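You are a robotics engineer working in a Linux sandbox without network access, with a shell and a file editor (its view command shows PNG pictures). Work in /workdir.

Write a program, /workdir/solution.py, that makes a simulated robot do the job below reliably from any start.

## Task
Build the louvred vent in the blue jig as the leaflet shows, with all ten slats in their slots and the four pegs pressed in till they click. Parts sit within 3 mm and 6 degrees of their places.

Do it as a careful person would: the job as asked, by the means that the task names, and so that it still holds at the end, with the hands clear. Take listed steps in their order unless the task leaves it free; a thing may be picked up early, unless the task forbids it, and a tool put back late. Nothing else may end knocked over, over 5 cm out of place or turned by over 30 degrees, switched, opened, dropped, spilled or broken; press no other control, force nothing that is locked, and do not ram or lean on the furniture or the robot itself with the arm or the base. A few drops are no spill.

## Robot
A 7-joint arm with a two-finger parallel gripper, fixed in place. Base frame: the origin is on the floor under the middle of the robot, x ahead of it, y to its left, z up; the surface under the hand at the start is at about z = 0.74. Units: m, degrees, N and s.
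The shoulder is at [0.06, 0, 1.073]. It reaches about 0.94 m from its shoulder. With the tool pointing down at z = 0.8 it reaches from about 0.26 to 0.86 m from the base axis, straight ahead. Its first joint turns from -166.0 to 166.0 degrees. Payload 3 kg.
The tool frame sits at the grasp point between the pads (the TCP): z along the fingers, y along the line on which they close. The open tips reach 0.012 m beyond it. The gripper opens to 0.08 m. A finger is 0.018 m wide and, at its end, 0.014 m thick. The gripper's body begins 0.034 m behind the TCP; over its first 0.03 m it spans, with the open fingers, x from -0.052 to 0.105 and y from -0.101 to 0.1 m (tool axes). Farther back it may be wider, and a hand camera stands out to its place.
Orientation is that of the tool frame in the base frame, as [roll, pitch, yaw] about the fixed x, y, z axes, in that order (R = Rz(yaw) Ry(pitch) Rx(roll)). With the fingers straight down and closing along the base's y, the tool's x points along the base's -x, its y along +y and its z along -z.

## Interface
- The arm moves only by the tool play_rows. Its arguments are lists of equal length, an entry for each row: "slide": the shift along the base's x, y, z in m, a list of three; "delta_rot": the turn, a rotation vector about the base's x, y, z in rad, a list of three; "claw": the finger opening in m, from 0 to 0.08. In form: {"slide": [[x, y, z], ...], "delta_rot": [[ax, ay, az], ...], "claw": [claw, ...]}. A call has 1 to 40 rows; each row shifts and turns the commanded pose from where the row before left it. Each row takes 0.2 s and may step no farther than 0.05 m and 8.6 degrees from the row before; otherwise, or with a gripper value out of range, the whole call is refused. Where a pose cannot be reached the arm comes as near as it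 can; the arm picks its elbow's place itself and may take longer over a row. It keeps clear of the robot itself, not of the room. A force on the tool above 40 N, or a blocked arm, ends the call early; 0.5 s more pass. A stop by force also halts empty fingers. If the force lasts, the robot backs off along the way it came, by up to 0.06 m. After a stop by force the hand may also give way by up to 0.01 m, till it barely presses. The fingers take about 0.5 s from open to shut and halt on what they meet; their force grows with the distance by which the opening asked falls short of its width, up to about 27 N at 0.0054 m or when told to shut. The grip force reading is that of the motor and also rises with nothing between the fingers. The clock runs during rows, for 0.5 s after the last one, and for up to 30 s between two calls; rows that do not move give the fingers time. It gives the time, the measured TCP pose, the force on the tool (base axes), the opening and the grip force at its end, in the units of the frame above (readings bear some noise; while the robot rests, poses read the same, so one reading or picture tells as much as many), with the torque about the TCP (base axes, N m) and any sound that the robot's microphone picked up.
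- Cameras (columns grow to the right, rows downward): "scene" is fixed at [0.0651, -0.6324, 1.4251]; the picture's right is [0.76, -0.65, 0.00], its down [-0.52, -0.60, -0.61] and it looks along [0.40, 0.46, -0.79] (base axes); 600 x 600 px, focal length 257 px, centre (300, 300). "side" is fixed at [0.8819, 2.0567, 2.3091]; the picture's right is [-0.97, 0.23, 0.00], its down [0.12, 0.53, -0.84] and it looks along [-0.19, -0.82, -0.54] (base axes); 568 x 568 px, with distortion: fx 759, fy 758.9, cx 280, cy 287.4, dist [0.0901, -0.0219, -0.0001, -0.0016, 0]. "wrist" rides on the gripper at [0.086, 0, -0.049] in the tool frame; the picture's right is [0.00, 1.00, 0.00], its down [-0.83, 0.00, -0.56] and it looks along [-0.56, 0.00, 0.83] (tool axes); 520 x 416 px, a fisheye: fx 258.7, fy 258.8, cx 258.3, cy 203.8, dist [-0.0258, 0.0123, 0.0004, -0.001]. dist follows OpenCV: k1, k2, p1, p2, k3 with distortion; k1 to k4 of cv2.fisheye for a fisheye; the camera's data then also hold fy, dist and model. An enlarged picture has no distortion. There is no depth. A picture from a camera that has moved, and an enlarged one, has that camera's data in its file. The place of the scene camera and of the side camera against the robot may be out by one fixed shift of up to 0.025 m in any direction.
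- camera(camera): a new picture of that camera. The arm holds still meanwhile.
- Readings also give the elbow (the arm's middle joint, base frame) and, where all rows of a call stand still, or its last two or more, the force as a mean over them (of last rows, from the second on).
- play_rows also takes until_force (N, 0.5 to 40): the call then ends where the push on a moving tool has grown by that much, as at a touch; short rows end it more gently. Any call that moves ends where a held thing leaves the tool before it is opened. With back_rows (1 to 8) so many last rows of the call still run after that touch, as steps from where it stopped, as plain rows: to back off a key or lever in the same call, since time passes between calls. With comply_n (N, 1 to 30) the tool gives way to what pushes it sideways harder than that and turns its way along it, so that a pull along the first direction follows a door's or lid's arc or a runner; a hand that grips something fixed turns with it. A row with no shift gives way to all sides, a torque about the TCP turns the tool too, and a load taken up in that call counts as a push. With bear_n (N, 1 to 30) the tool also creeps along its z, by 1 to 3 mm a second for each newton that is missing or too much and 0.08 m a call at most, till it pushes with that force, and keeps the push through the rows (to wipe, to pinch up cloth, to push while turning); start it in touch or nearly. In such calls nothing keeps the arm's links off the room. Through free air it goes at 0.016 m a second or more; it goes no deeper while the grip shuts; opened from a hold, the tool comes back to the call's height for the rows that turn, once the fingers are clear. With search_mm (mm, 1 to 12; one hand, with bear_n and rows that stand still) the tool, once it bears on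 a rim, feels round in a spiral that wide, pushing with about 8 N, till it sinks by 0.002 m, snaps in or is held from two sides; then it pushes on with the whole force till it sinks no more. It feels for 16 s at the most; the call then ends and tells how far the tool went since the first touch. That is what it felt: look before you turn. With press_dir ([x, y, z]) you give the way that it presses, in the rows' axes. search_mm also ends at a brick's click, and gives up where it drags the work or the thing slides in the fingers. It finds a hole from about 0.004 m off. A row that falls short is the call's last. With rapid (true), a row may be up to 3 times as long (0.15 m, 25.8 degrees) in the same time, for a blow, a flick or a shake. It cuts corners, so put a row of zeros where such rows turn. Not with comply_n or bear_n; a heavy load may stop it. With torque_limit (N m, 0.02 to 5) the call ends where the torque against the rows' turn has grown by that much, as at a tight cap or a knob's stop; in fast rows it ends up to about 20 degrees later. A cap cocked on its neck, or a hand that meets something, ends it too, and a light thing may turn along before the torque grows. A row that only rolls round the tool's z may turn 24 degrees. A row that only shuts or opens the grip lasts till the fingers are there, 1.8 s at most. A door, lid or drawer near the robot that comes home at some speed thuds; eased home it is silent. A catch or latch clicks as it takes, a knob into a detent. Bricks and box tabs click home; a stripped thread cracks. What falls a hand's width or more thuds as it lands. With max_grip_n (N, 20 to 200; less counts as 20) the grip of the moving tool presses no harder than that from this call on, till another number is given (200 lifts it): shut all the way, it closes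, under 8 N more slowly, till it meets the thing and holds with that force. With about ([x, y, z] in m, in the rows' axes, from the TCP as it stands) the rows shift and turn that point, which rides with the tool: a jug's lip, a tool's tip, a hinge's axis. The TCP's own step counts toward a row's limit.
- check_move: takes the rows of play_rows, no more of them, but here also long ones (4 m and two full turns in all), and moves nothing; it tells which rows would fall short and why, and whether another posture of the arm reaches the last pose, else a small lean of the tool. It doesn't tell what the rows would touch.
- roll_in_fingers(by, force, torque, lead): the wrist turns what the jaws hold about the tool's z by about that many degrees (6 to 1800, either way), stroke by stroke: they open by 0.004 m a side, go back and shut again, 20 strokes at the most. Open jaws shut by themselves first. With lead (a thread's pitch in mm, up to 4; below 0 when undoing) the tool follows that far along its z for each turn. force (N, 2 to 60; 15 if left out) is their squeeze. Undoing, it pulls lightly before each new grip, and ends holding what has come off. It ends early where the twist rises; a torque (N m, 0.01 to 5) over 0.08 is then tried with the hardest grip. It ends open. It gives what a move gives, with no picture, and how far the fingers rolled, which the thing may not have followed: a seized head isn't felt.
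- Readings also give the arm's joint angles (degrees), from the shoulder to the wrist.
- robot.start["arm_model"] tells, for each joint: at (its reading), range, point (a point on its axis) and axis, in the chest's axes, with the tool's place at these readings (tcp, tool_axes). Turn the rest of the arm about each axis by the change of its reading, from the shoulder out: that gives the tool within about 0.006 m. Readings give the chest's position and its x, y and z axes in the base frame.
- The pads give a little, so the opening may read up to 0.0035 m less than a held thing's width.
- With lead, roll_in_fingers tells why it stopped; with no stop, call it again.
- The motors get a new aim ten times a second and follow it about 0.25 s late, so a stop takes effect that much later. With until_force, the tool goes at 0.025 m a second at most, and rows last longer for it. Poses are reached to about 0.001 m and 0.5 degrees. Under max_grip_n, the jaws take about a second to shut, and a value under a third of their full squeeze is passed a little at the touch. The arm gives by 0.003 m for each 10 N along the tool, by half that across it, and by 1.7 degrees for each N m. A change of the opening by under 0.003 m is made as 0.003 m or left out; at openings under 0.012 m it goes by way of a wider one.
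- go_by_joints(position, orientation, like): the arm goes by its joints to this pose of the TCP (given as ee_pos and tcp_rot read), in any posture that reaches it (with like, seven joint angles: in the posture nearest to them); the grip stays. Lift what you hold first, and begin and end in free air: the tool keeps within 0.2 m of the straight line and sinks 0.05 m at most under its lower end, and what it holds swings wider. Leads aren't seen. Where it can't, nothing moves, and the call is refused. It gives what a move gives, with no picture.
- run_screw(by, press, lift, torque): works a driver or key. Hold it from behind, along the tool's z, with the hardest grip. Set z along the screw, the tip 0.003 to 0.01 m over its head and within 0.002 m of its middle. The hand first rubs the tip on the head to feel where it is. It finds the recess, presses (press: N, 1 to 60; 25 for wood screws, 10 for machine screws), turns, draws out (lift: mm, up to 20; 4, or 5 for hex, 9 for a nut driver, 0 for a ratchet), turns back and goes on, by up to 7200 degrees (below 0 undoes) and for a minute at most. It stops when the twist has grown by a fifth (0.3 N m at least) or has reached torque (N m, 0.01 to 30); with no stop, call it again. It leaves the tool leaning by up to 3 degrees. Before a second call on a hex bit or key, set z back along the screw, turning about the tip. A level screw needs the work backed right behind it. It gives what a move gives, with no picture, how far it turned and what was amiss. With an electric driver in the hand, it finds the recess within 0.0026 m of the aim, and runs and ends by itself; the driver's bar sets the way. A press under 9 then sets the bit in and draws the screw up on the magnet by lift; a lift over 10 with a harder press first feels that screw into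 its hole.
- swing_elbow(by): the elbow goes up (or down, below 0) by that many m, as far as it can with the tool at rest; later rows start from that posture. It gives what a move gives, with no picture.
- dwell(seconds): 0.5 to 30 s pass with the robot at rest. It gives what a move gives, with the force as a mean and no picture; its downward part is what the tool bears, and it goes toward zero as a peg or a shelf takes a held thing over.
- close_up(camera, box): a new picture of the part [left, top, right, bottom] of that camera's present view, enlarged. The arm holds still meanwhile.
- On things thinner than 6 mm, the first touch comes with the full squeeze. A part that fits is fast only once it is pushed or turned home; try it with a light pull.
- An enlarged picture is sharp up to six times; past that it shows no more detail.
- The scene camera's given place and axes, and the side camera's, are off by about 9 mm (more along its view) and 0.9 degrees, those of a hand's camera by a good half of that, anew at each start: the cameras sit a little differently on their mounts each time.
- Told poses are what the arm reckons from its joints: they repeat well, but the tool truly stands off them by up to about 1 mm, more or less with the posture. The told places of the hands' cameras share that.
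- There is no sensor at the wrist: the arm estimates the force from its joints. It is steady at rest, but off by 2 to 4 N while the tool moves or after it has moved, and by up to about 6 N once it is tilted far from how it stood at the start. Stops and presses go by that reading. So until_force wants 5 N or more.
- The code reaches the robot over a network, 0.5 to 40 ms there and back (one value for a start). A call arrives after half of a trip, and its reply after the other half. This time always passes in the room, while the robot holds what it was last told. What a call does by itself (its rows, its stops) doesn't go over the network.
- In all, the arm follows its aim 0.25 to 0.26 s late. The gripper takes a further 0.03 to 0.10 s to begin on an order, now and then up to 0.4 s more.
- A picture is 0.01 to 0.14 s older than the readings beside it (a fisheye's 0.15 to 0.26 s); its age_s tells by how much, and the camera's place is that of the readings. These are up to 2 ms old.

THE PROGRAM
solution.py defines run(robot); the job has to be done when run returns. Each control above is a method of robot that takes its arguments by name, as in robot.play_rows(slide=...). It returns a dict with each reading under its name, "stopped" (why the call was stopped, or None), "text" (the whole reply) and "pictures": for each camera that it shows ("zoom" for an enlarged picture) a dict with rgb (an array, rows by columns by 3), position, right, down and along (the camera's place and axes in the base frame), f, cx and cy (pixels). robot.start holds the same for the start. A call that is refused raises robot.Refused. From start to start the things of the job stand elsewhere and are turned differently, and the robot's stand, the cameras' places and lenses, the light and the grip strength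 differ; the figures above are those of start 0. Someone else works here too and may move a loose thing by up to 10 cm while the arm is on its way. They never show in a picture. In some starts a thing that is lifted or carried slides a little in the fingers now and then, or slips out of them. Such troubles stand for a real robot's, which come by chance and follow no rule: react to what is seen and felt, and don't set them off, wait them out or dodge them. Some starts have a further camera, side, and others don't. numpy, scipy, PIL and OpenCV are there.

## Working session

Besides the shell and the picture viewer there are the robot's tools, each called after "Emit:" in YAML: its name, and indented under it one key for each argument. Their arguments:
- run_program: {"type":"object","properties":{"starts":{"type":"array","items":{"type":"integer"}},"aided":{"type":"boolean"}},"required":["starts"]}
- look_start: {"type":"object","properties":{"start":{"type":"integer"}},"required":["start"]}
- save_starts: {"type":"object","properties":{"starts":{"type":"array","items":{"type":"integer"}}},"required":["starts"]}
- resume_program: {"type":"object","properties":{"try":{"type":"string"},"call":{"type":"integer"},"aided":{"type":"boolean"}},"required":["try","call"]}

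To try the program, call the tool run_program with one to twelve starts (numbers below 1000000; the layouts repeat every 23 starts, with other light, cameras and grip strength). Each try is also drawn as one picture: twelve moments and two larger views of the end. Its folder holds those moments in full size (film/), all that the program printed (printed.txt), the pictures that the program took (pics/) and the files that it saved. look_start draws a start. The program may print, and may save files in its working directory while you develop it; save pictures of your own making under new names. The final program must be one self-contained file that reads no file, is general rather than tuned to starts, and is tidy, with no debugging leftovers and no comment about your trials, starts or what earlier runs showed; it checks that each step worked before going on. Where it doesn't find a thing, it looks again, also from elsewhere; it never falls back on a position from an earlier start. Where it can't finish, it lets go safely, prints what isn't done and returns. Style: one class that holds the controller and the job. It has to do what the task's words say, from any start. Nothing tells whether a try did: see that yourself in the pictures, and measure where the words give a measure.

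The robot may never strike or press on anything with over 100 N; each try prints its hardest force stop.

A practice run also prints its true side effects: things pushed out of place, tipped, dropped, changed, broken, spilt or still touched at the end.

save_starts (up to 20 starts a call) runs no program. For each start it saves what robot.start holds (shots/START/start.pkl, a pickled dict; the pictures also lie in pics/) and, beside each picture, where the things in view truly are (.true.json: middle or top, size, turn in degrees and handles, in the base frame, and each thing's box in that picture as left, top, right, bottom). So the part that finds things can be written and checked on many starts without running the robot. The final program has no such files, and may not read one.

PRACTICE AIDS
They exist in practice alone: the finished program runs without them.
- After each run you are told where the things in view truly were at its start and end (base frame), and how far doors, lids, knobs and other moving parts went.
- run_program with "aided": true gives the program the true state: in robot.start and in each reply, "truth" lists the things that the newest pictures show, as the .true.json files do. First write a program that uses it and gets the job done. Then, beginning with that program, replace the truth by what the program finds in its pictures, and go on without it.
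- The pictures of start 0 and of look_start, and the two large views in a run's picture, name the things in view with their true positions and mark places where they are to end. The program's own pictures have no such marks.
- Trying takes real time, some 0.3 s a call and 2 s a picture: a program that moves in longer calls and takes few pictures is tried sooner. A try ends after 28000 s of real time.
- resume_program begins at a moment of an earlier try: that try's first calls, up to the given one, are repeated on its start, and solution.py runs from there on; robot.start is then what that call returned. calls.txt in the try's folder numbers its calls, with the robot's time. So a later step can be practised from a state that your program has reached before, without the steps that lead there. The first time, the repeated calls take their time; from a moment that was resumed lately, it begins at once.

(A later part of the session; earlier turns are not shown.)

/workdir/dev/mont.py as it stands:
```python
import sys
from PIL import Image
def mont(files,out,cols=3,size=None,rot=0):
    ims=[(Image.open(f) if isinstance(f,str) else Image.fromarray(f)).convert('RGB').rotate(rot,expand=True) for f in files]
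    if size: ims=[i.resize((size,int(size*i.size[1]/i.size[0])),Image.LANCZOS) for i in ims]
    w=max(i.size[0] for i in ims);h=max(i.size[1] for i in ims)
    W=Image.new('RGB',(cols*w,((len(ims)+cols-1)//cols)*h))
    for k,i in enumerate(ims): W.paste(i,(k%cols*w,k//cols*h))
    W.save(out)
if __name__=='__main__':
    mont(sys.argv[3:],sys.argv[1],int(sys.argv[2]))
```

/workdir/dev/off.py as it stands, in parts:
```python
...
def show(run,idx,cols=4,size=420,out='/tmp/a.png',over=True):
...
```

```bash
cd /workdir && cat runs/017_start0/notes.txt | cut -c1-220
```

```text
[5] posture (-48.5 45.9 -31 51.1 21.3 92.5 -7.8) (-64.31 42.59 -0 51.55 0 90.84 0)
[12] posture (-25.3 -27.2 28.4 137.4 10.7 82.1 -11.1) (6.84 -23.58 0 137.62 0.01 80.95 0.01)
[31] posture (-5.7 -17.5 -24.3 141.8 -14.8 54.3 -90.4) (-30.85 -15.96 0.08 142.04 -6.11 53.12 -97.17)
[50] [('near stile', 0.48), ('far stile', 0.41), ('peg', 0.68), ('peg', 0.56), ('peg', 0.47), ('peg', 0.46)] 25
[51] CHECKPOINT prepared 51 t 89.3
[51] move aside peg (383.06 189.6 -0.85 31.4 79.73 -34.87) None
[51] move aside peg (-311.85 190.72 -0.85 -72.77 59.42 80.82) (-309.91 186.7 -0.67 13.54 83.24 -15.01)
[53] pick peg 24 share 0.98 0.98 (0.04 0.36 0.35 0.21 0 -0.02) 30 (-7.77 0 7.86 0 -84 0)
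[62]   grip 14.9 (0.31 0.2 0.48 0.19 -0.23 0.04) [0.0, -1.2, -0.9]
[66]   in hand 25 0.72 (-0.3 -0.31 -0.74) 14.9
[71]   down (0, 0) -0.09 [0.0, 0.4, 1.2]
[76] move aside peg (-408.04 198.08 -0.85 47.6 73.99 -52.87) (-436.58 187.69 -0.63 107.18 23.29 -119.07)
[78] pick peg 27 share 0.66 0.66 (-0.02 -0.31 -0.18 -0.43 0 0.04) 30 (-7.77 0 7.86 -120.44 -0 133.77)
[87]   grip 14.9 (0.25 -0.07 0.65 -0.01 -0.13 0.33) [-1.5, -0.3, -1.4]
[91]   in hand 28 0.98 (-0.99 -0.44 -0.13) 14.9
[96]   down (0, 0) -0.11 [-2.4, -0.9, 1.6]
[102] move aside peg (356.7 94.83 -0.85 1.87 83.99 -2.08) (305.85 -53.77 -0.97 66.62 63.74 -73.98)
[102] posture (-1.9 25.8 11.4 130.4 -73.7 -0.6 -118.9) (18.23 23.67 1.29 139.39 0.76 -8.06 -181.76)
[106] pick peg 30 share 0.68 0.68 (-0.05 1.5 -0.49 -0.09 -0 0.01) 72 (-6.29 -5 -13.42 -64.84 -64.84 72.01)
[113]   grip 58.6 (-0.13 -0.29 0.04 -0.12 -0.12 0.05) [-0.4, 0.8, -0.5]
[117]   in hand 31 0.57 (-0.23 -1.2 1.56) 58.6
[117]   SLID
[119]   down (0, 0) 1.49 [-1.5, -1.4, 6.9]
[126] posture (31.7 -21.1 -41.3 148.5 14.5 50.7 75.8) (-9.24 -15.63 -0.65 147.41 30.32 55.58 63.75)
[130] pick near stile 34 share 0.95 0.93 (0.11 -0.2 0 0 0 0.03) 46 (0 0 38 0 0 0)
[137]   grip 30.0 (-0.07 0.15 0.17 -0.08 0.12 0.05) [-0.6, -0.4, 0.7]
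[142]   in hand 35 0.79 (0.66 -0.32 -0.09) 30.0
[147]   down (0 0) 0.17 [-1.7, 0.3, 2.6]
[152]   placed 36 0.98 (0.44 -0.33 0.04 0.01 -0.04 -0.01) (0.44 0.37 0.17)
[153] CHECKPOINT near stile 153 t 273.6
[153] move aside peg (383.06 189.6 -0.85 31.4 79.73 -34.87) None
[157] pick far stile 38 share 0.89 0.9 (-0.27 0.19 -0 0 0 -0.07) 46 (0 0 38 0 0 0)
[164]   grip 30.0 (-0.42 0.04 0.01 0.08 -0.22 -0.56) [-1.7, -1.1, 0.4]
[168]   in hand 39 0.79 (-0.83 -0.45 0.16) 30.0
[173]       > stopped in row 11: force
[173]   down (0 0) 4.77 [-0.4, 2.5, 1.0]
[175]   in hand 40 0.86 (-0.65 -0.5 -1.31) 30.0
[175]   SLID
[179]       > stopped in row 11: force
[179]   down (1.2 0) 5.96 [-1.7, 2.7, -0.6]
[181]   in hand 41 0.89 (0.12 -0.09 -1.54) 30.0
[181]   SLID
[185]       > stopped in row 9: force
[185]   down (0.6 1.04) 9.86 [-0.4, 0.6, -2.7]
[187]   in hand 42 0.89 (0.13 -0.13 -1.01) 30.0
[192]   down (-0.6 1.04) 0.76 [-3.7, -0.4, 1.9]
[195] posture (4.9 20.2 -27.9 133.4 23.1 32 48.4) (-24.79 17.4 0.32 134.55 5.05 29.32 61.16)
[198]   placed 43 0.97 (-0.3 0.17 0.26 -0.02 -0.08 0.02) (0.36 0.24 0.54)
[199] CHECKPOINT far stile 199 t 342.5
[199] move aside peg (383.06 189.6 -0.85 31.4 79.73 -34.87) None
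[201] pick rail 44 share 0.85 0.85 (0.24 0 -0 0 -0 0.09) 52 (0 0 29.7 0 0 180)
[208]   grip 36.0 (0.04 -0.22 0.29 -0.08 0.18 -0.23) [-1.5, -0.8, 1.0]
[212]   in hand 45 0.87 (-0.3 -0.81 -0.1) 36.0
[214]   down (0 0) 0.48 [0.4, -0.6, -0.2]
[219]   placed 46 0.74 (-0.27 -0.33 0.2 -0 0.09 0.18) (0.26 0.63 0.35)
[220] CHECKPOINT left rail 220 t 387.0
[220] posture (-47.1 11.4 42.7 127.9 -7.1 69.1 7) (-5.44 8.27 0 128.21 0.4 68.51 0.65)
[223] pick rail 47 share 0.84 0.85 (0.44 -0.68 0 -0 0 0.07) 52 (0 0 29.7 0 0 180)
[227]   grip 36.0 (0.58 0.36 0.08 0.08 0.12 -0.26) [-1.0, -1.0, 1.1]
[231]   in hand 48 0.9 (0.05 -1.01 -0.2) 36.0
[236]   down (0 0) -0.35 [-1.8, 0.4, 3.1]
[241]   placed 49 0.82 (-0.71 0.38 0.45 -0 0.05 -0.24) (0.79 0.78 0.54)
[242] CHECKPOINT right rail 242 t 425.8
[242] move aside peg (383.06 189.6 -0.85 31.4 79.73 -34.87) None
[244] pick slat 50 share 0.76 0.76 (0.45 -0.61 0 0 -0 -0.14) 17 (0 0 18 0 0 0)
[253]   grip 5.3 (0.5 -0.36 -0.05 0.01 0.07 -0.22) [-0.8, -0.6, -1.3]
[257]   in hand 51 0.74 (-0.02 0.52 -0.25) 5.3
[259]   down (0, 0) -0.92 [-2.8, 0.1, 2.2]
[264]   placed 52 0.98 (-0.01 0 -0.77 0 -0.17 -0)
[264]    measure near stile 52 0.84 (0.32 -80.18 0.05)
[264]    measure far stile 52 0.83 (0.06 80.84 0.02)
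[265] CHECKPOINT slat 1 265 t 460.3
[267] pick slat 53 share 0.81 0.81 (1.67 -0.45 0 0 -0 -0.33) 17 (0 0 18 0 0 0)
[272]   grip 5.3 (-0.05 -0 -0.14 0.01 -0.23 -0.41) [-0.1, -0.4, -0.5]
[276]   in hand 54 0.71 (-0.16 -0.03 0.61) 5.3
[280]   down (0, 0) -0.28 [-1.2, 0.8, -0.3]
[285]   placed 55 0.97 (-0 0 -0.73 -0 0.14 -0.02)
[285]    measure near stile 55 0.84 (0.15 -80.29 0.07)
[285]    measure far stile 55 0.87 (-0.04 80.64 0)
[286] CHECKPOINT slat 2 286 t 491.4
[288] pick slat 56 share 0.71 0.71 (1.1 0.29 0 0 -0 -0.13) 17 (0 0 18 0 0 0)
[294]   grip 5.3 (-0.77 -0.21 -0.93 0.01 -0.13 -0.13) [-1.2, -0.5, -0.4]
[298]   in hand 57 0.75 (-0.05 0.66 0.55) 5.3
[303]   down (0, 0) -0.39 [-1.9, 1.4, 1.4]
[308]   placed 58 0.97 (0.04 0 -1.01 0 0.21 0.01)
[308]    measure near stile 58 0.81 (0.09 -80.28 0.08)
[308]    measure far stile 58 0.84 (-0.14 80.71 0.02)
[309] CHECKPOINT slat 3 309 t 525.4
[311] pick slat 59 share 0.81 0.81 (0.61 0.29 0 -0 0 0.4) 17 (0 0 18 0 0 0)
[317]   grip 5.3 (0.31 -0.04 -0.12 0.01 -0.03 -0.07) [-1.2, 1.6, 1.3]
[321]   in hand 60 0.68 (-0.85 -5.69 4.25) 5.3
[321]   SLID
[326]       > stopped in row 6: force
[326]   down (0, 0) 9.66 [-0.2, -1.3, 0.1]
[328]   in hand 61 0.75 (-1.21 -0.9 0.95) 5.3
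[333]       > stopped in row 5: force
[333]   down (0, 1.3) 9.86 [-0.6, -0.3, -1.5]
[335]   in hand 62 0.77 (-1.25 -1.02 0.61) 5.3
[338]       > stopped in row 7: force
[338]   down (0, -1.3) 3.53 [-0.9, -0.9, 0.7]
[343]   placed 63 0.99 (-0 0 -1.71 0 -0.11 -0.02)
[343]    measure near stile 63 0.77 (-0.66 -80.63 0.01)
[343]    measure far stile 63 0.88 (-0.53 80.65 -0.01)
[344] CHECKPOINT slat 4 344 t 570.3
[346] pick slat 64 share 0.66 0.67 (-0.41 1.4 0 0 -0 0.28) 17 (0 0 18 0 0 0)
[355]   grip 5.3 (0.07 -0.09 -0.39 -0.02 -0.28 -0.13) [-0.8, -0.1, -1.1]
[359]   in hand 65 0.68 (-0.41 -4.58 3.6) 5.3
[359]   SLID
[364]       > stopped in row 7: force
[364]   down (0, 0) 7.92 [-1.7, -0.8, 1.0]
[366]   in hand 66 0.69 (-1.05 -3.68 1.37) 5.3
[371]       > stopped in row 5: force
[371]   down (0, 1.3) 8.55 [-1.1, 1.2, -0.2]
[373]   in hand 67 0.71 (-0.88 -3.85 0.78) 5.3
[378]       > stopped in row 5: force
[378]   down (0, -1.3) 8.31 [-0.4, 0.8, -1.3]
[380]   in hand 68 0.6 (-0.91 -3.92 0.56) 5.3
[385]       > stopped in row 5: force
[385]   down (0, 2.6) 8.74 [-1.6, 0.3, -2.3]
[387]   in hand 69 0.61 (-1.27 -3.9 0.54) 5.3
[392]       > stopped in row 6: force
[392]   down (0, -2.6) 7.46 [-0.4, 1.8, -2.0]
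[394]   in hand 70 0.61 (-1.76 -3.98 0.36) 5.3
[399]       > stopped in row 5: force
[399]   down (0, 4) 8.5 [-2.5, 0.2, -0.8]
[401]   in hand 71 0.47 (-3.07 0.59 4.16) 5.3
[406]       > stopped in row 7: force
[406]   down (0, -4) 6.25 [1.0, 0.4, -3.2]
[411]   placed 72 0.1 (0.04 0 34.59 0 -0.17 0.01)
[411]    measure near stile 72 0.73 (-0.5 -80.43 -0.03)
[411]    measure far stile 72 0.88 (-0.47 80.89 -0.04)
[411] SETBACK the slat is not home in its slot
[412] CHECKPOINT setback 412 t 645.5
[417] posture (-31.2 17.5 -26 92 6.6 87.6 -3.9) (-53.55 15.81 0 92.27 0.19 86.9 0.68)
[422] posture (-19.8 -27.1 23.2 138.6 9 81.6 -7.8) (6.32 -24.66 -0.01 138.69 0.29 80.96 1.04)
[435] SETBACK no loose slat was found
[436] CHECKPOINT setback 436 t 683.4
[447] posture (13.8 -8.4 25.6 121.9 3.4 80.8 -2) (40.55 -7.62 0 122.03 0.24 80.57 0.83)
[456] posture (-18.1 36.1 -29.7 66.8 16.6 86.3 -7.6) (-37.51 32.81 0 67.64 0.05 84.54 0.63)
[459] SETBACK no loose slat was found
[460] CHECKPOINT setback 460 t 719.0
[471] posture (-1.4 -9.8 39.8 121.8 5.8 81 -4.2) (40.55 -7.62 0 122.03 0.24 80.57 0.83)
[480] posture (-18.7 35.8 -28.7 67 15.9 86.2 -7) (-37.51 32.81 0 67.64 0.05 84.54 0.63)
[483] SETBACK no loose slat was found
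[484] CHECKPOINT setback 484 t 754.9
[495] posture (-1.5 -10.1 40 122 5.7 80.8 -4.2) (40.55 -7.62 0 122.03 0.24 80.57 0.83)
[504] posture (-18.1 35.9 -29.5 67.2 16.2 86.1 -7.1) (-37.51 32.81 0 67.64 0.05 84.54 0.63)
```

View /workdir/runs/017_start0/film.png

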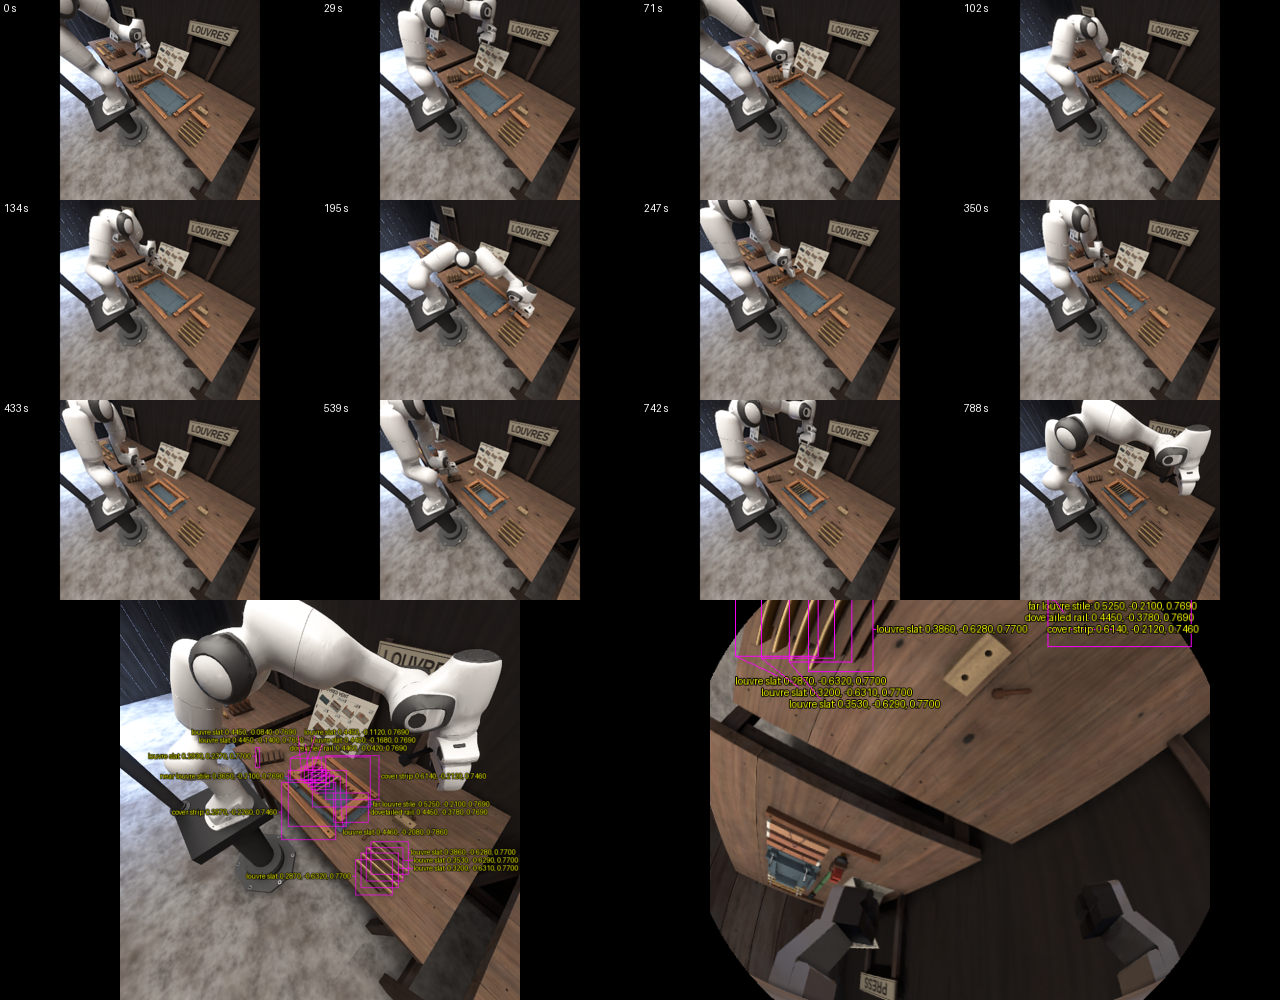

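```bash
cd /workdir && cat > /tmp/s.py <<'E'
exec(open('/workdir/dev/off.py').read())
show('017_start0',[57,60,61,65,66,72],cols=3,size=520,over=False)
E
python3 /tmp/s.py; cat runs/017_start2/notes.txt | grep -v -e posture -e measure | cut -c1-200
```

```text
[50] [('near stile', 0.36), ('far stile', 0.34), ('peg', 0.63), ('peg', 0.57), ('peg', 0.53), ('peg', 0.47)] 25
[51] CHECKPOINT prepared 51 t 87.7
[51] move aside peg (193.9 -133.81 -0.85 -108.25 21.68 120.22) (210.7 -154.73 -0.83 -5.4 83.88 5.97)
[53] pick peg 24 share 0.95 0.95 (-0.06 -0.35 -0.56 0.4 0 -0.04) 22 (-8.38 0 -33.31 -120.44 -0 133.77)
[62]   grip 6.6 (-0.28 0.24 0.26 0.12 -0.1 0.12) [0.5, 0.2, -2.9]
[67]   in hand 25 0.86 (0.18 -0.87 0.16) 6.6
[70]   down (0, 0) -0.32 [0.9, 1.3, 0.8]
[72]       > stops so far: 1, the hardest at 45 N
[73]       > stops so far: 1, the hardest at 45 N
[74]       > stops so far: 1, the hardest at 45 N
[75] move aside peg (-133.05 154.17 -0.85 99.63 33.49 -110.64) (-124.79 185.38 -0.89 -108.14 21.86 120.11)
[76]       > stops so far: 1, the hardest at 45 N
[77]       > stops so far: 1, the hardest at 45 N
[78] pick peg 27 share 0.92 0.92 (-0.02 0.05 -0.21 0.07 0 -0.01) 21 (-7.77 0 7.86 -120.44 -0 133.77)
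[79]       > stops so far: 1, the hardest at 45 N
[80]       > stops so far: 1, the hardest at 45 N
[81]       > stops so far: 1, the hardest at 45 N
[82]       > stops so far: 1, the hardest at 45 N
[83]       > stops so far: 1, the hardest at 45 N
[84]       > stops so far: 1, the hardest at 45 N
[85]       > stops so far: 1, the hardest at 45 N
[86]       > stops so far: 1, the hardest at 45 N
[87]       > stops so far: 1, the hardest at 45 N
[87]   grip 14.5 (-0.01 0.72 -0.49 0.01 -0.08 -0.24) [-0.4, -0.2, -0.8]
[88]       > stops so far: 1, the hardest at 45 N
[89]       > stops so far: 1, the hardest at 45 N
[90]       > stops so far: 1, the hardest at 45 N
[91]   in hand 28 0.91 (-0.15 -0.23 -0.07) 14.5
[92]       > stops so far: 1, the hardest at 45 N
[93]       > stops so far: 1, the hardest at 45 N
[94]       > stops so far: 1, the hardest at 45 N
[95]       > stops so far: 1, the hardest at 45 N
[96]       > stops so far: 1, the hardest at 45 N
[96]   down (0, 0) -0.27 [-0.3, 2.0, 0.2]
[97]       > stops so far: 1, the hardest at 45 N
[98]       > stops so far: 1, the hardest at 45 N
[99]       > stops so far: 1, the hardest at 45 N
[100]       > stops so far: 1, the hardest at 45 N
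[101] move aside peg (543.76 -50.48 -0.85 75.82 57.1 -84.2) (537.55 -46.74 -0.89 95.39 38.51 -105.96)
[102]       > stops so far: 1, the hardest at 45 N
[103] pick peg 30 share 0.75 0.75 (-0 -0.12 -0.01 0.99 -0 -0.1) 30 (-7.77 0 7.86 -120.44 -0 133.77)
[104]       > stops so far: 1, the hardest at 45 N
[105]       > stops so far: 1, the hardest at 45 N
[106]       > stops so far: 1, the hardest at 45 N
[107]       > stops so far: 1, the hardest at 45 N
[108]       > stops so far: 1, the hardest at 45 N
[109]       > stops so far: 1, the hardest at 45 N
[109]   grip 14.5 (0.07 -0.17 -0.29 -0 0.12 -0.25) [1.0, 0.0, -0.3]
[110]       > stops so far: 1, the hardest at 45 N
[111]       > stops so far: 1, the hardest at 45 N
[112]       > stops so far: 1, the hardest at 45 N
[113]   in hand 31 1.0 (-0.93 0.64 -0.66) 14.5
[114]       > stops so far: 1, the hardest at 45 N
[115]       > stops so far: 1, the hardest at 45 N
[116]       > stops so far: 1, the hardest at 45 N
[117]       > stops so far: 1, the hardest at 45 N
[118]       > stops so far: 1, the hardest at 45 N
[118]   down (0, 0) 0.24 [-0.5, 1.4, 0.4]
[119]       > stops so far: 1, the hardest at 45 N
[120]       > stops so far: 1, the hardest at 45 N
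[121]       > stops so far: 1, the hardest at 45 N
[122]       > stops so far: 1, the hardest at 45 N
[124]       > stops so far: 1, the hardest at 45 N
[125]       > stops so far: 1, the hardest at 45 N
[127]       > stops so far: 1, the hardest at 45 N
[128] pick near stile 34 share 0.95 0.93 (0.11 0.05 -0 0 -0 0.05) 46 (0 0 38 0 0 0)
[129]       > stops so far: 1, the hardest at 45 N
[130]       > stops so far: 1, the hardest at 45 N
[131]       > stops so far: 1, the hardest at 45 N
[132]       > stops so far: 1, the hardest at 45 N
[133]       > stops so far: 1, the hardest at 45 N
[134]       > stops so far: 1, the hardest at 45 N
[135]       > stops so far: 1, the hardest at 45 N
[136]       > stops so far: 1, the hardest at 45 N
[137]       > stops so far: 1, the hardest at 45 N
[137]   grip 29.7 (0.46 0.11 0.25 0.09 0.12 0.06) [0.1, 2.0, -0.2]
[138]       > stops so far: 1, the hardest at 45 N
[139]       > stops so far: 1, the hardest at 45 N
[140]       > stops so far: 1, the hardest at 45 N
[141]   in hand 35 0.71 (0.2 -0.1 -0.1) 29.7
[142]       > stops so far: 1, the hardest at 45 N
[143]       > stops so far: 1, the hardest at 45 N
[144]       > stops so far: 1, the hardest at 45 N
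[145]       > stops so far: 1, the hardest at 45 N
[145]   down (0 0) 0.1 [-0.7, 0.7, -0.9]
[146]       > stops so far: 1, the hardest at 45 N
[147]       > stops so far: 1, the hardest at 45 N
[148]       > stops so far: 1, the hardest at 45 N
[149]       > stops so far: 1, the hardest at 45 N
[150]       > stops so far: 1, the hardest at 45 N
[151]   placed 36 0.99 (0.05 0.38 0.16 0.01 0.01 -0.06) (0.07 0.59 0.19)
[152]       > stops so far: 1, the hardest at 45 N
[152] CHECKPOINT near stile 152 t 252.1
[153]       > stops so far: 1, the hardest at 45 N
[154]       > stops so far: 1, the hardest at 45 N
[156]       > stops so far: 1, the hardest at 45 N
[157] pick far stile 38 share 0.97 0.97 (0.11 0.22 -0 0 -0 0.06) 46 (0 0 30 0 0 0)
[158]       > stops so far: 1, the hardest at 45 N
[159]       > stops so far: 1, the hardest at 45 N
[160]       > stops so far: 1, the hardest at 45 N
[161]       > stops so far: 1, the hardest at 45 N
[162]       > stops so far: 1, the hardest at 45 N
[163]       > stops so far: 1, the hardest at 45 N
[163]   grip 29.9 (0.75 -0.07 -0.09 -0.11 0.02 -0.14) [-1.6, 0.7, -1.4]
[164]       > stops so far: 1, the hardest at 45 N
[165]       > stops so far: 1, the hardest at 45 N
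[166]       > stops so far: 1, the hardest at 45 N
[167]   in hand 39 0.7 (1.4 0.16 0.09) 29.9
[167]   SLID
[168]       > stops so far: 1, the hardest at 45 N
[169]       > stops so far: 1, the hardest at 45 N / stopped in row 12: force
[169]   down (0 0) 1.75 [-1.1, 1.4, -2.9]
[170]       > stops so far: 1, the hardest at 45 N
[171]       > stops so far: 1, the hardest at 45 N
[172]       > stops so far: 1, the hardest at 45 N
[173]       > stops so far: 1, the hardest at 45 N
[174]   placed 40 0.96 (-0.65 -0.55 0.03 -0.01 -0.01 0.02) (0.66 0.62 0.05)
[175]       > stops so far: 1, the hardest at 45 N
[175] CHECKPOINT far stile 175 t 290.3
[176]       > stops so far: 1, the hardest at 45 N
[177]       > stops so far: 1, the hardest at 45 N
[178] pick rail 41 share 0.94 0.94 (-0.03 -0.45 -0 -0 0 -0.03) 52 (0 0 37.7 0 0 180)
[179]       > stops so far: 1, the hardest at 45 N
[180]       > stops so far: 1, the hardest at 45 N
[181]       > stops so far: 1, the hardest at 45 N
[182]       > stops so far: 1, the hardest at 45 N
[183]       > stops so far: 1, the hardest at 45 N
[184]       > stops so far: 1, the hardest at 45 N
[184]   grip 35.4 (-0.02 0.31 -0.02 0 -0.22 0.18) [1.3, 0.6, -0.1]
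[185]       > stops so far: 1, the hardest at 45 N
[186]       > stops so far: 1, the hardest at 45 N
[187]       > stops so far: 1, the hardest at 45 N
[188]       > stops so far: 1, the hardest at 45 N
[189]   in hand 42 0.9 (0.71 -0.8 0.24) 35.4
[190]       > stops so far: 1, the hardest at 45 N
[191]       > stops so far: 1, the hardest at 45 N
[192]       > stops so far: 1, the hardest at 45 N
[193]       > stops so far: 1, the hardest at 45 N
[194]       > stops so far: 1, the hardest at 45 N / stopped in row 24: force
[194]   down (0 0) -0.39 [0.0, 1.7, -1.6]
[195]       > stops so far: 1, the hardest at 45 N
[196]       > stops so far: 1, the hardest at 45 N
[197]       > stops so far: 1, the hardest at 45 N
[198]       > stops so far: 1, the hardest at 45 N
[199]       > stops so far: 1, the hardest at 45 N
[200]   placed 43 0.78 (0.51 0.01 0.09 0 0.12 -0.06) (0.61 0.1 0.28)
[201]       > stops so far: 1, the hardest at 45 N
[201] CHECKPOINT left rail 201 t 340.8
[202]       > stops so far: 1, the hardest at 45 N
[203] pick rail 44 share 0.95 0.95 (-0.07 0.14 0 0 -0 0.18) 52 (0 0 37.7 -49.61 0 173.03)
[204]       > stops so far: 1, the hardest at 45 N
[205]       > stops so far: 1, the hardest at 45 N
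[206]       > stops so far: 1, the hardest at 45 N
[207]       > stops so far: 1, the hardest at 45 N
[208]       > stops so far: 1, the hardest at 45 N
[209]       > stops so far: 1, the hardest at 45 N
[210]       > stops so far: 1, the hardest at 45 N
[211]       > stops so far: 1, the hardest at 45 N
[212]       > stops so far: 1, the hardest at 45 N
[212]   grip 36.1 (0.11 0.23 0.15 0.08 -0.12 0.21) [-1.8, 2.8, -2.1]
[213]       > stops so far: 1, the hardest at 45 N
[214]       > stops so far: 1, the hardest at 45 N
[215]       > stops so far: 1, the hardest at 45 N
[216]   in hand 45 0.76 (-0.27 0.02 0.33) 35.9
[217]       > stops so far: 1, the hardest at 45 N
[218]       > stops so far: 1, the hardest at 45 N
[219]       > stops so far: 1, the hardest at 45 N / stopped in row 24: force
[219]   down (0 0) 0.37 [1.0, -0.1, -1.5]
[220]       > stops so far: 1, the hardest at 45 N
[221]       > stops so far: 1, the hardest at 45 N
[222]       > stops so far: 1, the hardest at 45 N
[223]       > stops so far: 1, the hardest at 45 N
[224]   placed 46 0.84 (-0.62 -0.08 0.29 0 -0.02 -0.32) (0.71 0.6 0.32)
[225]       > stops so far: 1, the hardest at 45 N
[225] CHECKPOINT right rail 225 t 384.5
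[226]       > stops so far: 1, the hardest at 45 N
[227] pick slat 47 share 0.85 0.86 (-1.78 -0.11 0 0 0 0.04) 17 (0 0 18 0 0 180)
[228]       > stops so far: 1, the hardest at 45 N
[229]       > stops so far: 1, the hardest at 45 N
[230]       > stops so far: 1, the hardest at 45 N
[231]       > stops so far: 1, the hardest at 45 N
[232]       > stops so far: 1, the hardest at 45 N
[233]       > stops so far: 1, the hardest at 45 N
[234]       > stops so far: 1, the hardest at 45 N
[235]       > stops so far: 1, the hardest at 45 N
[236]       > stops so far: 1, the hardest at 45 N
[236]   grip 5.1 (-0.11 0.11 -0.39 0.48 0.19 0.16) [0.8, 1.9, -1.9]
[237]       > stops so far: 1, the hardest at 45 N
[238]       > stops so far: 1, the hardest at 45 N
[239]       > stops so far: 1, the hardest at 45 N
[240]   in hand 48 0.93 (0.16 -0.29 0.46) 5.1
[241]       > stops so far: 1, the hardest at 45 N
[242]       > stops so far: 1, the hardest at 45 N
[243]       > stops so far: 1, the hardest at 45 N
[244]       > stops so far: 1, the hardest at 45 N
[245]       > stops so far: 1, the hardest at 45 N
[245]   down (0, 0) -0.88 [-0.2, 3.4, 0.5]
[246]       > stops so far: 1, the hardest at 45 N
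[247]       > stops so far: 1, the hardest at 45 N
[248]       > stops so far: 1, the hardest at 45 N
[249]       > stops so far: 1, the hardest at 45 N
[250]   placed 49 0.97 (-0.01 0 -1.15 0 -0.32 -0.02)
[251]       > stops so far: 1, the hardest at 45 N
[251] CHECKPOINT slat 1 251 t 423.6
[252]       > stops so far: 1, the hardest at 45 N
[253] pick slat 50 share 0.88 0.88 (-0.6 -0.02 0 -0 -0 -0.31) 17 (0 0 18 0 0 180)
[254]       > stops so far: 1, the hardest at 45 N
[255]       > stops so far: 1, the hardest at 45 N
[256]       > stops so far: 1, the hardest at 45 N
[257]       > stops so far: 1, the hardest at 45 N
[258]       > stops so far: 1, the hardest at 45 N
[259]       > stops so far: 1, the hardest at 45 N
[260]       > stops so far: 1, the hardest at 45 N
[261]       > stops so far: 1, the hardest at 45 N
[262]       > stops so far: 1, the hardest at 45 N
[262]   grip 5.1 (0.63 0.11 0.1 0.18 -0.01 -0.11) [0.9, 0.6, -2.1]
[263]       > stops so far: 1, the hardest at 45 N
[264]       > stops so far: 1, the hardest at 45 N
[265]       > stops so far: 1, the hardest at 45 N
[266]   in hand 51 0.97 (-0.49 -0.32 0.7) 5.1
[267]       > stops so far: 1, the hardest at 45 N
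[268]       > stops so far: 1, the hardest at 45 N
[269]       > stops so far: 1, the hardest at 45 N
[270]       > stops so far: 1, the hardest at 45 N
[270]   down (0, 0) -0.7 [1.7, 1.1, -2.6]
[271]       > stops so far: 1, the hardest at 45 N
[272]       > stops so far: 1, the hardest at 45 N
[273]       > stops so far: 1, the hardest at 45 N
[274]       > stops so far: 1, the hardest at 45 N
[275]   placed 52 0.98 (0.03 0 -1.31 -0 0.03 -0)
[276]       > stops so far: 1, the hardest at 45 N
[276] CHECKPOINT slat 2 276 t 460.8
[277]       > stops so far: 1, the hardest at 45 N
[278] pick slat 53 share 0.94 0.94 (-2.27 -0.49 0 0 0 0.34) 17 (0 0 18 0 0 180)
[279]       > stops so far: 1, the hardest at 45 N
[280]       > stops so far: 1, the hardest at 45 N
[281]       > stops so far: 1, the hardest at 45 N
[282]       > stops so far: 1, the hardest at 45 N
[283]       > stops so far: 1, the hardest at 45 N
[284]       > stops so far: 1, the hardest at 45 N
[285]       > stops so far: 1, the hardest at 45 N
[285]   grip 5.1 (-0.1 -0.12 0.29 0.28 -0.01 -0.09) [1.5, 1.4, -0.7]
[286]       > stops so far: 1, the hardest at 45 N
[287]       > stops so far: 1, the hardest at 45 N
[288]       > stops so far: 1, the hardest at 45 N
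[289]       > stops so far: 1, the hardest at 45 N
[290]   in hand 54 0.95 (0.26 -0.52 0.58) 5.1
[291]       > stops so far: 1, the hardest at 45 N
[292]       > stops so far: 1, the hardest at 45 N
[293]       > stops so far: 1, the hardest at 45 N
[294]       > stops so far: 1, the hardest at 45 N
[295]       > stops so far: 1, the hardest at 45 N
[295]   down (0, 0) -0.35 [1.2, 1.1, -1.0]
[296]       > stops so far: 1, the hardest at 45 N
[297]       > stops so far: 1, the hardest at 45 N
[298]       > stops so far: 1, the hardest at 45 N
[299]       > stops so far: 1, the hardest at 45 N
[300]       > stops so far: 1, the hardest at 45 N
[301]   placed 55 0.95 (0.01 -0 -0.69 0 0.06 -0.02)
[302]       > stops so far: 1, the hardest at 45 N
[302] CHECKPOINT slat 3 302 t 500.3
[303]       > stops so far: 1, the hardest at 45 N
[304] pick slat 56 share 0.93 0.93 (-1.91 0.74 0 -0 -0 -0.09) 17 (0 0 18 0 0 180)
[305]       > stops so far: 1, the hardest at 45 N
[306]       > stops so far: 1, the hardest at 45 N
[307]       > stops so far: 1, the hardest at 45 N
[308]       > stops so far: 1, the hardest at 45 N
[309]       > stops so far: 1, the hardest at 45 N
[310]       > stops so far: 1, the hardest at 45 N
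[311]       > stops so far: 1, the hardest at 45 N
[312]       > stops so far: 1, the hardest at 45 N
[313]       > stops so far: 1, the hardest at 45 N
[313]   grip 5.1 (-0.21 -0.01 -0.29 0.08 -0.01 -0.04) [0.9, 0.7, -1.4]
[314]       > stops so far: 1, the hardest at 45 N
[315]       > stops so far: 1, the hardest at 45 N
[316]       > stops so far: 1, the hardest at 45 N
[317]   in hand 57 0.95 (0.4 -1.17 0.62) 5.1
[318]       > stops so far: 1, the hardest at 45 N
[319]       > stops so far: 1, the hardest at 45 N
[320]       > stops so far: 1, the hardest at 45 N
[321]       > stops so far: 1, the hardest at 45 N
< truncated lines 282-919 >
... stops so far: 1, the hardest at 45 N
[886]       > stops so far: 1, the hardest at 45 N
[887]       > stops so far: 1, the hardest at 45 N
[888]       > stops so far: 1, the hardest at 45 N / stopped in row 12: force
[888]   down (-2.59 -1.88) 9.01 [0.5, 0.6, -0.6]
[889]       > stops so far: 1, the hardest at 45 N
[890]   in hand 140 0.66 (-0.76 0.26 1.1) 14.7
[891]       > stops so far: 1, the hardest at 45 N
[892]       > stops so far: 1, the hardest at 45 N
[893]       > stops so far: 1, the hardest at 45 N
[894]       > stops so far: 1, the hardest at 45 N
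[895]       > stops so far: 1, the hardest at 45 N / stopped in row 5: force
[895]   down (-0.99 -3.04) 9.01 [2.3, -0.8, 0.4]
[896]       > stops so far: 1, the hardest at 45 N
[897]   in hand 141 0.67 (-0.7 0.21 1.06) 14.7
[898]       > stops so far: 1, the hardest at 45 N
[899]       > stops so far: 1, the hardest at 45 N
[900]       > stops so far: 1, the hardest at 45 N
[901]       > stops so far: 1, the hardest at 45 N
[902]       > stops so far: 1, the hardest at 45 N / stopped in row 5: force
[902]   down (0.99 -3.04) 9.01 [1.4, 0.8, -1.8]
[903]       > stops so far: 1, the hardest at 45 N
[904]   in hand 142 0.69 (-0.68 0.22 0.85) 14.7
[905]       > stops so far: 1, the hardest at 45 N
[906]       > stops so far: 1, the hardest at 45 N / stopped in row 4: force
[906]   down (2.59 -1.88) 9.21 [1.9, -0.9, -0.4]
[907]       > stops so far: 1, the hardest at 45 N
[908]   in hand 143 0.66 (-0.51 0.13 0.72) 14.7
[909]       > stops so far: 1, the hardest at 45 N
[910]       > stops so far: 1, the hardest at 45 N / stopped in row 5: force
[910]   down (0 0) 9.01 [1.2, -2.2, 1.5]
[911]       > stops so far: 1, the hardest at 45 N
[912]   in hand 144 0.67 (-0.67 0.17 1.05) 14.7
[913]       > stops so far: 1, the hardest at 45 N
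[914]       > stops so far: 1, the hardest at 45 N
[915]       > stops so far: 1, the hardest at 45 N
[916]       > stops so far: 1, the hardest at 45 N
[917]       > stops so far: 1, the hardest at 45 N
[918]       > stops so far: 1, the hardest at 45 N
[919]       > stops so far: 1, the hardest at 45 N
[920]       > stops so far: 1, the hardest at 45 N
[921]       > stops so far: 1, the hardest at 45 N / stopped in row 10: force
[921]   touch (0.29 0.22 32.02)
[922]       > stops so far: 1, the hardest at 45 N
[923]       > stops so far: 1, the hardest at 45 N
[924]       > stops so far: 1, the hardest at 45 N
[925]       > stops so far: 1, the hardest at 45 N
[926]       > stops so far: 1, the hardest at 45 N
[927]       > stops so far: 1, the hardest at 45 N
[928]       > stops so far: 1, the hardest at 45 N
[929]       > stops so far: 1, the hardest at 45 N
[930]       > stops so far: 1, the hardest at 45 N
[930]   pressed False (3.19 0.52 31.22) 33.1
[931]       > stops so far: 1, the hardest at 45 N
[931] SETBACK the peg did not click
[932]       > stops so far: 1, the hardest at 45 N
[932] CHECKPOINT setback 932 t 1320.1
[933]       > stops so far: 1, the hardest at 45 N
[934]       > stops so far: 1, the hardest at 45 N
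[935]       > stops so far: 1, the hardest at 45 N
[937]       > stops so far: 1, the hardest at 45 N
[939]       > stops so far: 1, the hardest at 45 N
[941]       > stops so far: 1, the hardest at 45 N
[943]       > stops so far: 1, the hardest at 45 N
[945]       > stops so far: 1, the hardest at 45 N
[946]       > stops so far: 1, the hardest at 45 N
[948]       > stops so far: 1, the hardest at 45 N
[950]       > stops so far: 1, the hardest at 45 N
[952]       > stops so far: 1, the hardest at 45 N
[954]       > stops so far: 1, the hardest at 45 N
[955] hole (-0.99 0.38 -12.56)
[956]       > stops so far: 1, the hardest at 45 N
[957]       > stops so far: 1, the hardest at 45 N
[958] pick peg 155 share 0.83 0.83 (0.08 0.27 0.76 0.05 -0 -0.01) 30 (-7.1 0 9.19 0 -50 0)
[959]       > stops so far: 1, the hardest at 45 N
[960]       > stops so far: 1, the hardest at 45 N
[961]       > stops so far: 1, the hardest at 45 N
[962]       > stops so far: 1, the hardest at 45 N
[963]       > stops so far: 1, the hardest at 45 N
[964]       > stops so far: 1, the hardest at 45 N
[965]       > stops so far: 1, the hardest at 45 N
[966]       > stops so far: 1, the hardest at 45 N
[967]       > stops so far: 1, the hardest at 45 N
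[967]   grip 14.7 (0.54 0.16 -0.08 0.1 0.01 -0.12) [1.3, 2.7, -1.9]
[968]       > stops so far: 1, the hardest at 45 N
[969]       > stops so far: 1, the hardest at 45 N
[970]       > stops so far: 1, the hardest at 45 N
[971]       > stops so far: 1, the hardest at 45 N
[972]   in hand 156 0.37 (-0.15 -1.32 0.18) 14.7
[973]       > stops so far: 1, the hardest at 45 N
[974]       > stops so far: 1, the hardest at 45 N
[975]       > stops so far: 1, the hardest at 45 N
[975]   down (0 0) -0.5 [2.5, 1.1, 0.2]
[976]       > stops so far: 1, the hardest at 45 N
[977]       > stops so far: 1, the hardest at 45 N
[978]       > stops so far: 1, the hardest at 45 N
[979]       > stops so far: 1, the hardest at 45 N
[980]       > stops so far: 1, the hardest at 45 N
[981]       > stops so far: 1, the hardest at 45 N
[982]       > stops so far: 1, the hardest at 45 N
[983]       > stops so far: 1, the hardest at 45 N
[984]       > stops so far: 1, the hardest at 45 N
[984]   touch (-0.31 -0.28 -0.38)
[985]       > stops so far: 1, the hardest at 45 N
[986]       > stops so far: 1, the hardest at 45 N
[987]       > stops so far: 1, the hardest at 45 N
[988]       > stops so far: 1, the hardest at 45 N
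[989]       > stops so far: 1, the hardest at 45 N
[990]       > stops so far: 1, the hardest at 45 N
[991]       > stops so far: 1, the hardest at 45 N
[992]       > stops so far: 1, the hardest at 45 N
[993]       > stops so far: 1, the hardest at 45 N
[994]       > stops so far: 1, the hardest at 45 N
[995]       > stops so far: 1, the hardest at 45 N
[996]       > stops so far: 1, the hardest at 45 N
[997]       > stops so far: 1, the hardest at 45 N
[998]       > stops so far: 1, the hardest at 45 N
[998]   pressed False (-0.11 0.02 -15.88) 34.1
[999]       > stops so far: 1, the hardest at 45 N
[999] SETBACK the peg did not click
[1000]       > stops so far: 1, the hardest at 45 N
[1000] CHECKPOINT setback 1000 t 1431.7
[1001]       > stops so far: 1, the hardest at 45 N
[1002]       > stops so far: 1, the hardest at 45 N
[1004]       > stops so far: 1, the hardest at 45 N
[1005]       > stops so far: 1, the hardest at 45 N
[1007]       > stops so far: 1, the hardest at 45 N
[1009]       > stops so far: 1, the hardest at 45 N
[1011]       > stops so far: 1, the hardest at 45 N
[1012]       > stops so far: 1, the hardest at 45 N
[1014]       > stops so far: 1, the hardest at 45 N
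[1016]       > stops so far: 1, the hardest at 45 N
[1018]       > stops so far: 1, the hardest at 45 N
[1020]       > stops so far: 1, the hardest at 45 N
[1022]       > stops so far: 1, the hardest at 45 N
[1023] hole (-0.99 0.38 -12.56)
[1024]       > stops so far: 1, the hardest at 45 N
[1025] pick peg 167 share 0.99 0.99 (0.02 -0.19 0.16 -0.27 -0 0.03) 30 (-7.32 0 8.9 0 -56 0)
[1026]       > stops so far: 1, the hardest at 45 N
[1027]       > stops so far: 1, the hardest at 45 N
[1028]       > stops so far: 1, the hardest at 45 N
[1029]       > stops so far: 1, the hardest at 45 N
[1030]       > stops so far: 1, the hardest at 45 N
[1031]       > stops so far: 1, the hardest at 45 N
[1032]       > stops so far: 1, the hardest at 45 N
[1033]       > stops so far: 1, the hardest at 45 N
[1033]   grip 14.7 (-0.04 -0.22 -0.19 0.11 0.11 -0.24) [1.8, -2.0, -4.2]
[1034]       > stops so far: 1, the hardest at 45 N
[1035]       > stops so far: 1, the hardest at 45 N
[1036]       > stops so far: 1, the hardest at 45 N
[1037]   in hand 168 0.6 (0.79 -0.34 1.33) 14.7
[1037]   SLID
[1038]       > stops so far: 1, the hardest at 45 N
[1039]       > stops so far: 1, the hardest at 45 N
[1040]       > stops so far: 1, the hardest at 45 N
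[1041]       > stops so far: 1, the hardest at 45 N
[1042]       > stops so far: 1, the hardest at 45 N
[1042]   down (0 0) 0.0 [2.6, -2.4, 2.1]
[1043]       > stops so far: 1, the hardest at 45 N
[1044]       > stops so far: 1, the hardest at 45 N
[1045]       > stops so far: 1, the hardest at 45 N
[1046]       > stops so far: 1, the hardest at 45 N
[1047]       > stops so far: 1, the hardest at 45 N
[1048]       > stops so far: 1, the hardest at 45 N
[1049]       > stops so far: 1, the hardest at 45 N
[1050]       > stops so far: 1, the hardest at 45 N
[1051]       > stops so far: 1, the hardest at 45 N / stopped in row 15: force
[1051]   touch (0.19 0.42 20.72)
[1052]       > stops so far: 1, the hardest at 45 N
[1053]       > stops so far: 1, the hardest at 45 N
[1054]       > stops so far: 1, the hardest at 45 N
[1055]       > stops so far: 1, the hardest at 45 N
[1056]       > stops so far: 1, the hardest at 45 N
[1057]       > stops so far: 1, the hardest at 45 N
[1058]       > stops so far: 1, the hardest at 45 N
[1059]       > heard: snap / stops so far: 1, the hardest at 45 N
[1060]       > stops so far: 1, the hardest at 45 N
[1060]   pressed True (0.49 0.62 0.12) 18.6
[1061]       > stops so far: 1, the hardest at 45 N
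[1062]       > stops so far: 1, the hardest at 45 N
[1062] CHECKPOINT peg 2 1062 t 1536.0
[1062] hole (-0.09 -0.21 -12.6)
[1063]       > stops so far: 1, the hardest at 45 N
[1064]       > stops so far: 1, the hardest at 45 N
[1065] pick peg 169 share 0.9 0.91 (-0.03 -0.46 -0.3 0.2 0 -0.02) 30 (-7.1 0 9.19 0 -50 0)
[1066]       > stops so far: 1, the hardest at 45 N
[1067]       > stops so far: 1, the hardest at 45 N
[1068]       > stops so far: 1, the hardest at 45 N
[1069]       > stops so far: 1, the hardest at 45 N
[1070]       > stops so far: 1, the hardest at 45 N
[1071]       > stops so far: 1, the hardest at 45 N
[1072]       > stops so far: 1, the hardest at 45 N
[1073]       > stops so far: 1, the hardest at 45 N
[1074]       > stops so far: 1, the hardest at 45 N
[1074]   grip 14.7 (-0.38 -0.19 -0.27 0.06 0.08 -0.1) [0.0, 1.4, -3.5]
[1075]       > stops so far: 1, the hardest at 45 N
[1076]       > stops so far: 1, the hardest at 45 N
[1077]       > stops so far: 1, the hardest at 45 N
[1078]       > stops so far: 1, the hardest at 45 N
[1079]   in hand 170 0.94 (0.28 -0.16 -2.62) 14.7
[1079]   SLID
[1080]       > stops so far: 1, the hardest at 45 N
[1081]       > stops so far: 1, the hardest at 45 N
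[1082]       > stops so far: 1, the hardest at 45 N
[1083]       > stops so far: 1, the hardest at 45 N
[1084]       > stops so far: 1, the hardest at 45 N
[1084]   down (0 0) -0.02 [0.9, 4.4, 1.1]
[1085]       > stops so far: 1, the hardest at 45 N
[1086]       > stops so far: 1, the hardest at 45 N
[1087]       > stops so far: 1, the hardest at 45 N
[1088]       > stops so far: 1, the hardest at 45 N
[1089]       > stops so far: 1, the hardest at 45 N / stopped in row 17: force
[1089]   touch (0.04 -0.76 19.12)
[1090]       > stops so far: 1, the hardest at 45 N
[1091]       > stops so far: 1, the hardest at 45 N
[1092]       > stops so far: 1, the hardest at 45 N
[1093]       > stops so far: 1, the hardest at 45 N
[1094]       > stops so far: 1, the hardest at 45 N
[1095]       > stops so far: 1, the hardest at 45 N
[1096]       > stops so far: 1, the hardest at 45 N
[1097]       > heard: snap / stops so far: 1, the hardest at 45 N
[1098]       > stops so far: 1, the hardest at 45 N
[1099]       > stops so far: 1, the hardest at 45 N
[1099]   pressed True (0.54 -1.56 -0.18) 22.5
[1100]       > stops so far: 1, the hardest at 45 N
[1101]       > stops so far: 1, the hardest at 45 N
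[1101] CHECKPOINT peg 3 1101 t 1604.5
[1101] hole (-0.51 0.71 -11.52)
[1101] SETBACK no loose peg was found
[1102]       > stops so far: 1, the hardest at 45 N
[1102] CHECKPOINT setback 1102 t 1605.2
[1103]       > stops so far: 1, the hardest at 45 N
[1104]       > stops so far: 1, the hardest at 45 N
[1106]       > stops so far: 1, the hardest at 45 N
[1108]       > stops so far: 1, the hardest at 45 N
[1110]       > stops so far: 1, the hardest at 45 N
[1112]       > stops so far: 1, the hardest at 45 N
[1113]       > stops so far: 1, the hardest at 45 N
[1115]       > stops so far: 1, the hardest at 45 N
[1117]       > stops so far: 1, the hardest at 45 N
[1119]       > stops so far: 1, the hardest at 45 N
[1121]       > stops so far: 1, the hardest at 45 N
[1123]       > stops so far: 1, the hardest at 45 N
[1124] hole (-0.51 0.71 -11.52)
[1124] SETBACK no loose peg was found
[1125]       > stops so far: 1, the hardest at 45 N
[1125] CHECKPOINT setback 1125 t 1638.8
[1126]       > stops so far: 1, the hardest at 45 N
[1127]       > stops so far: 1, the hardest at 45 N
[1129]       > stops so far: 1, the hardest at 45 N
[1130]       > stops so far: 1, the hardest at 45 N
[1132]       > stops so far: 1, the hardest at 45 N
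[1134]       > stops so far: 1, the hardest at 45 N
[1136]       > stops so far: 1, the hardest at 45 N
[1137]       > stops so far: 1, the hardest at 45 N
[1139]       > stops so far: 1, the hardest at 45 N
[1141]       > stops so far: 1, the hardest at 45 N
[1143]       > stops so far: 1, the hardest at 45 N
[1145]       > stops so far: 1, the hardest at 45 N
[1147]       > stops so far: 1, the hardest at 45 N
[1148] hole (-0.51 0.71 -11.52)
[1148] SETBACK no loose peg was found
[1149]       > stops so far: 1, the hardest at 45 N
[1149] CHECKPOINT setback 1149 t 1672.8
[1150]       > stops so far: 1, the hardest at 45 N
[1151]       > stops so far: 1, the hardest at 45 N
[1153]       > stops so far: 1, the hardest at 45 N
[1154]       > stops so far: 1, the hardest at 45 N
[1156]       > stops so far: 1, the hardest at 45 N
[1158]       > stops so far: 1, the hardest at 45 N
[1160]       > stops so far: 1, the hardest at 45 N
[1161]       > stops so far: 1, the hardest at 45 N
[1163]       > stops so far: 1, the hardest at 45 N
[1165]       > stops so far: 1, the hardest at 45 N
[1167]       > stops so far: 1, the hardest at 45 N
[1169]       > stops so far: 1, the hardest at 45 N
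[1171]       > stops so far: 1, the hardest at 45 N
[1172] hole (-0.51 0.71 -11.52)
[1172] SETBACK no loose peg was found
[1173]       > stops so far: 1, the hardest at 45 N
[1173] CHECKPOINT setback 1173 t 1706.8
[1174]       > stops so far: 1, the hardest at 45 N
[1175]       > stops so far: 1, the hardest at 45 N
[1177]       > stops so far: 1, the hardest at 45 N
[1178]       > stops so far: 1, the hardest at 45 N
[1180]       > stops so far: 1, the hardest at 45 N
[1182]       > stops so far: 1, the hardest at 45 N
[1184]       > stops so far: 1, the hardest at 45 N
[1185]       > stops so far: 1, the hardest at 45 N
[1187]       > stops so far: 1, the hardest at 45 N
[1189]       > stops so far: 1, the hardest at 45 N
[1191]       > stops so far: 1, the hardest at 45 N
[1193]       > stops so far: 1, the hardest at 45 N
[1195]       > stops so far: 1, the hardest at 45 N
```

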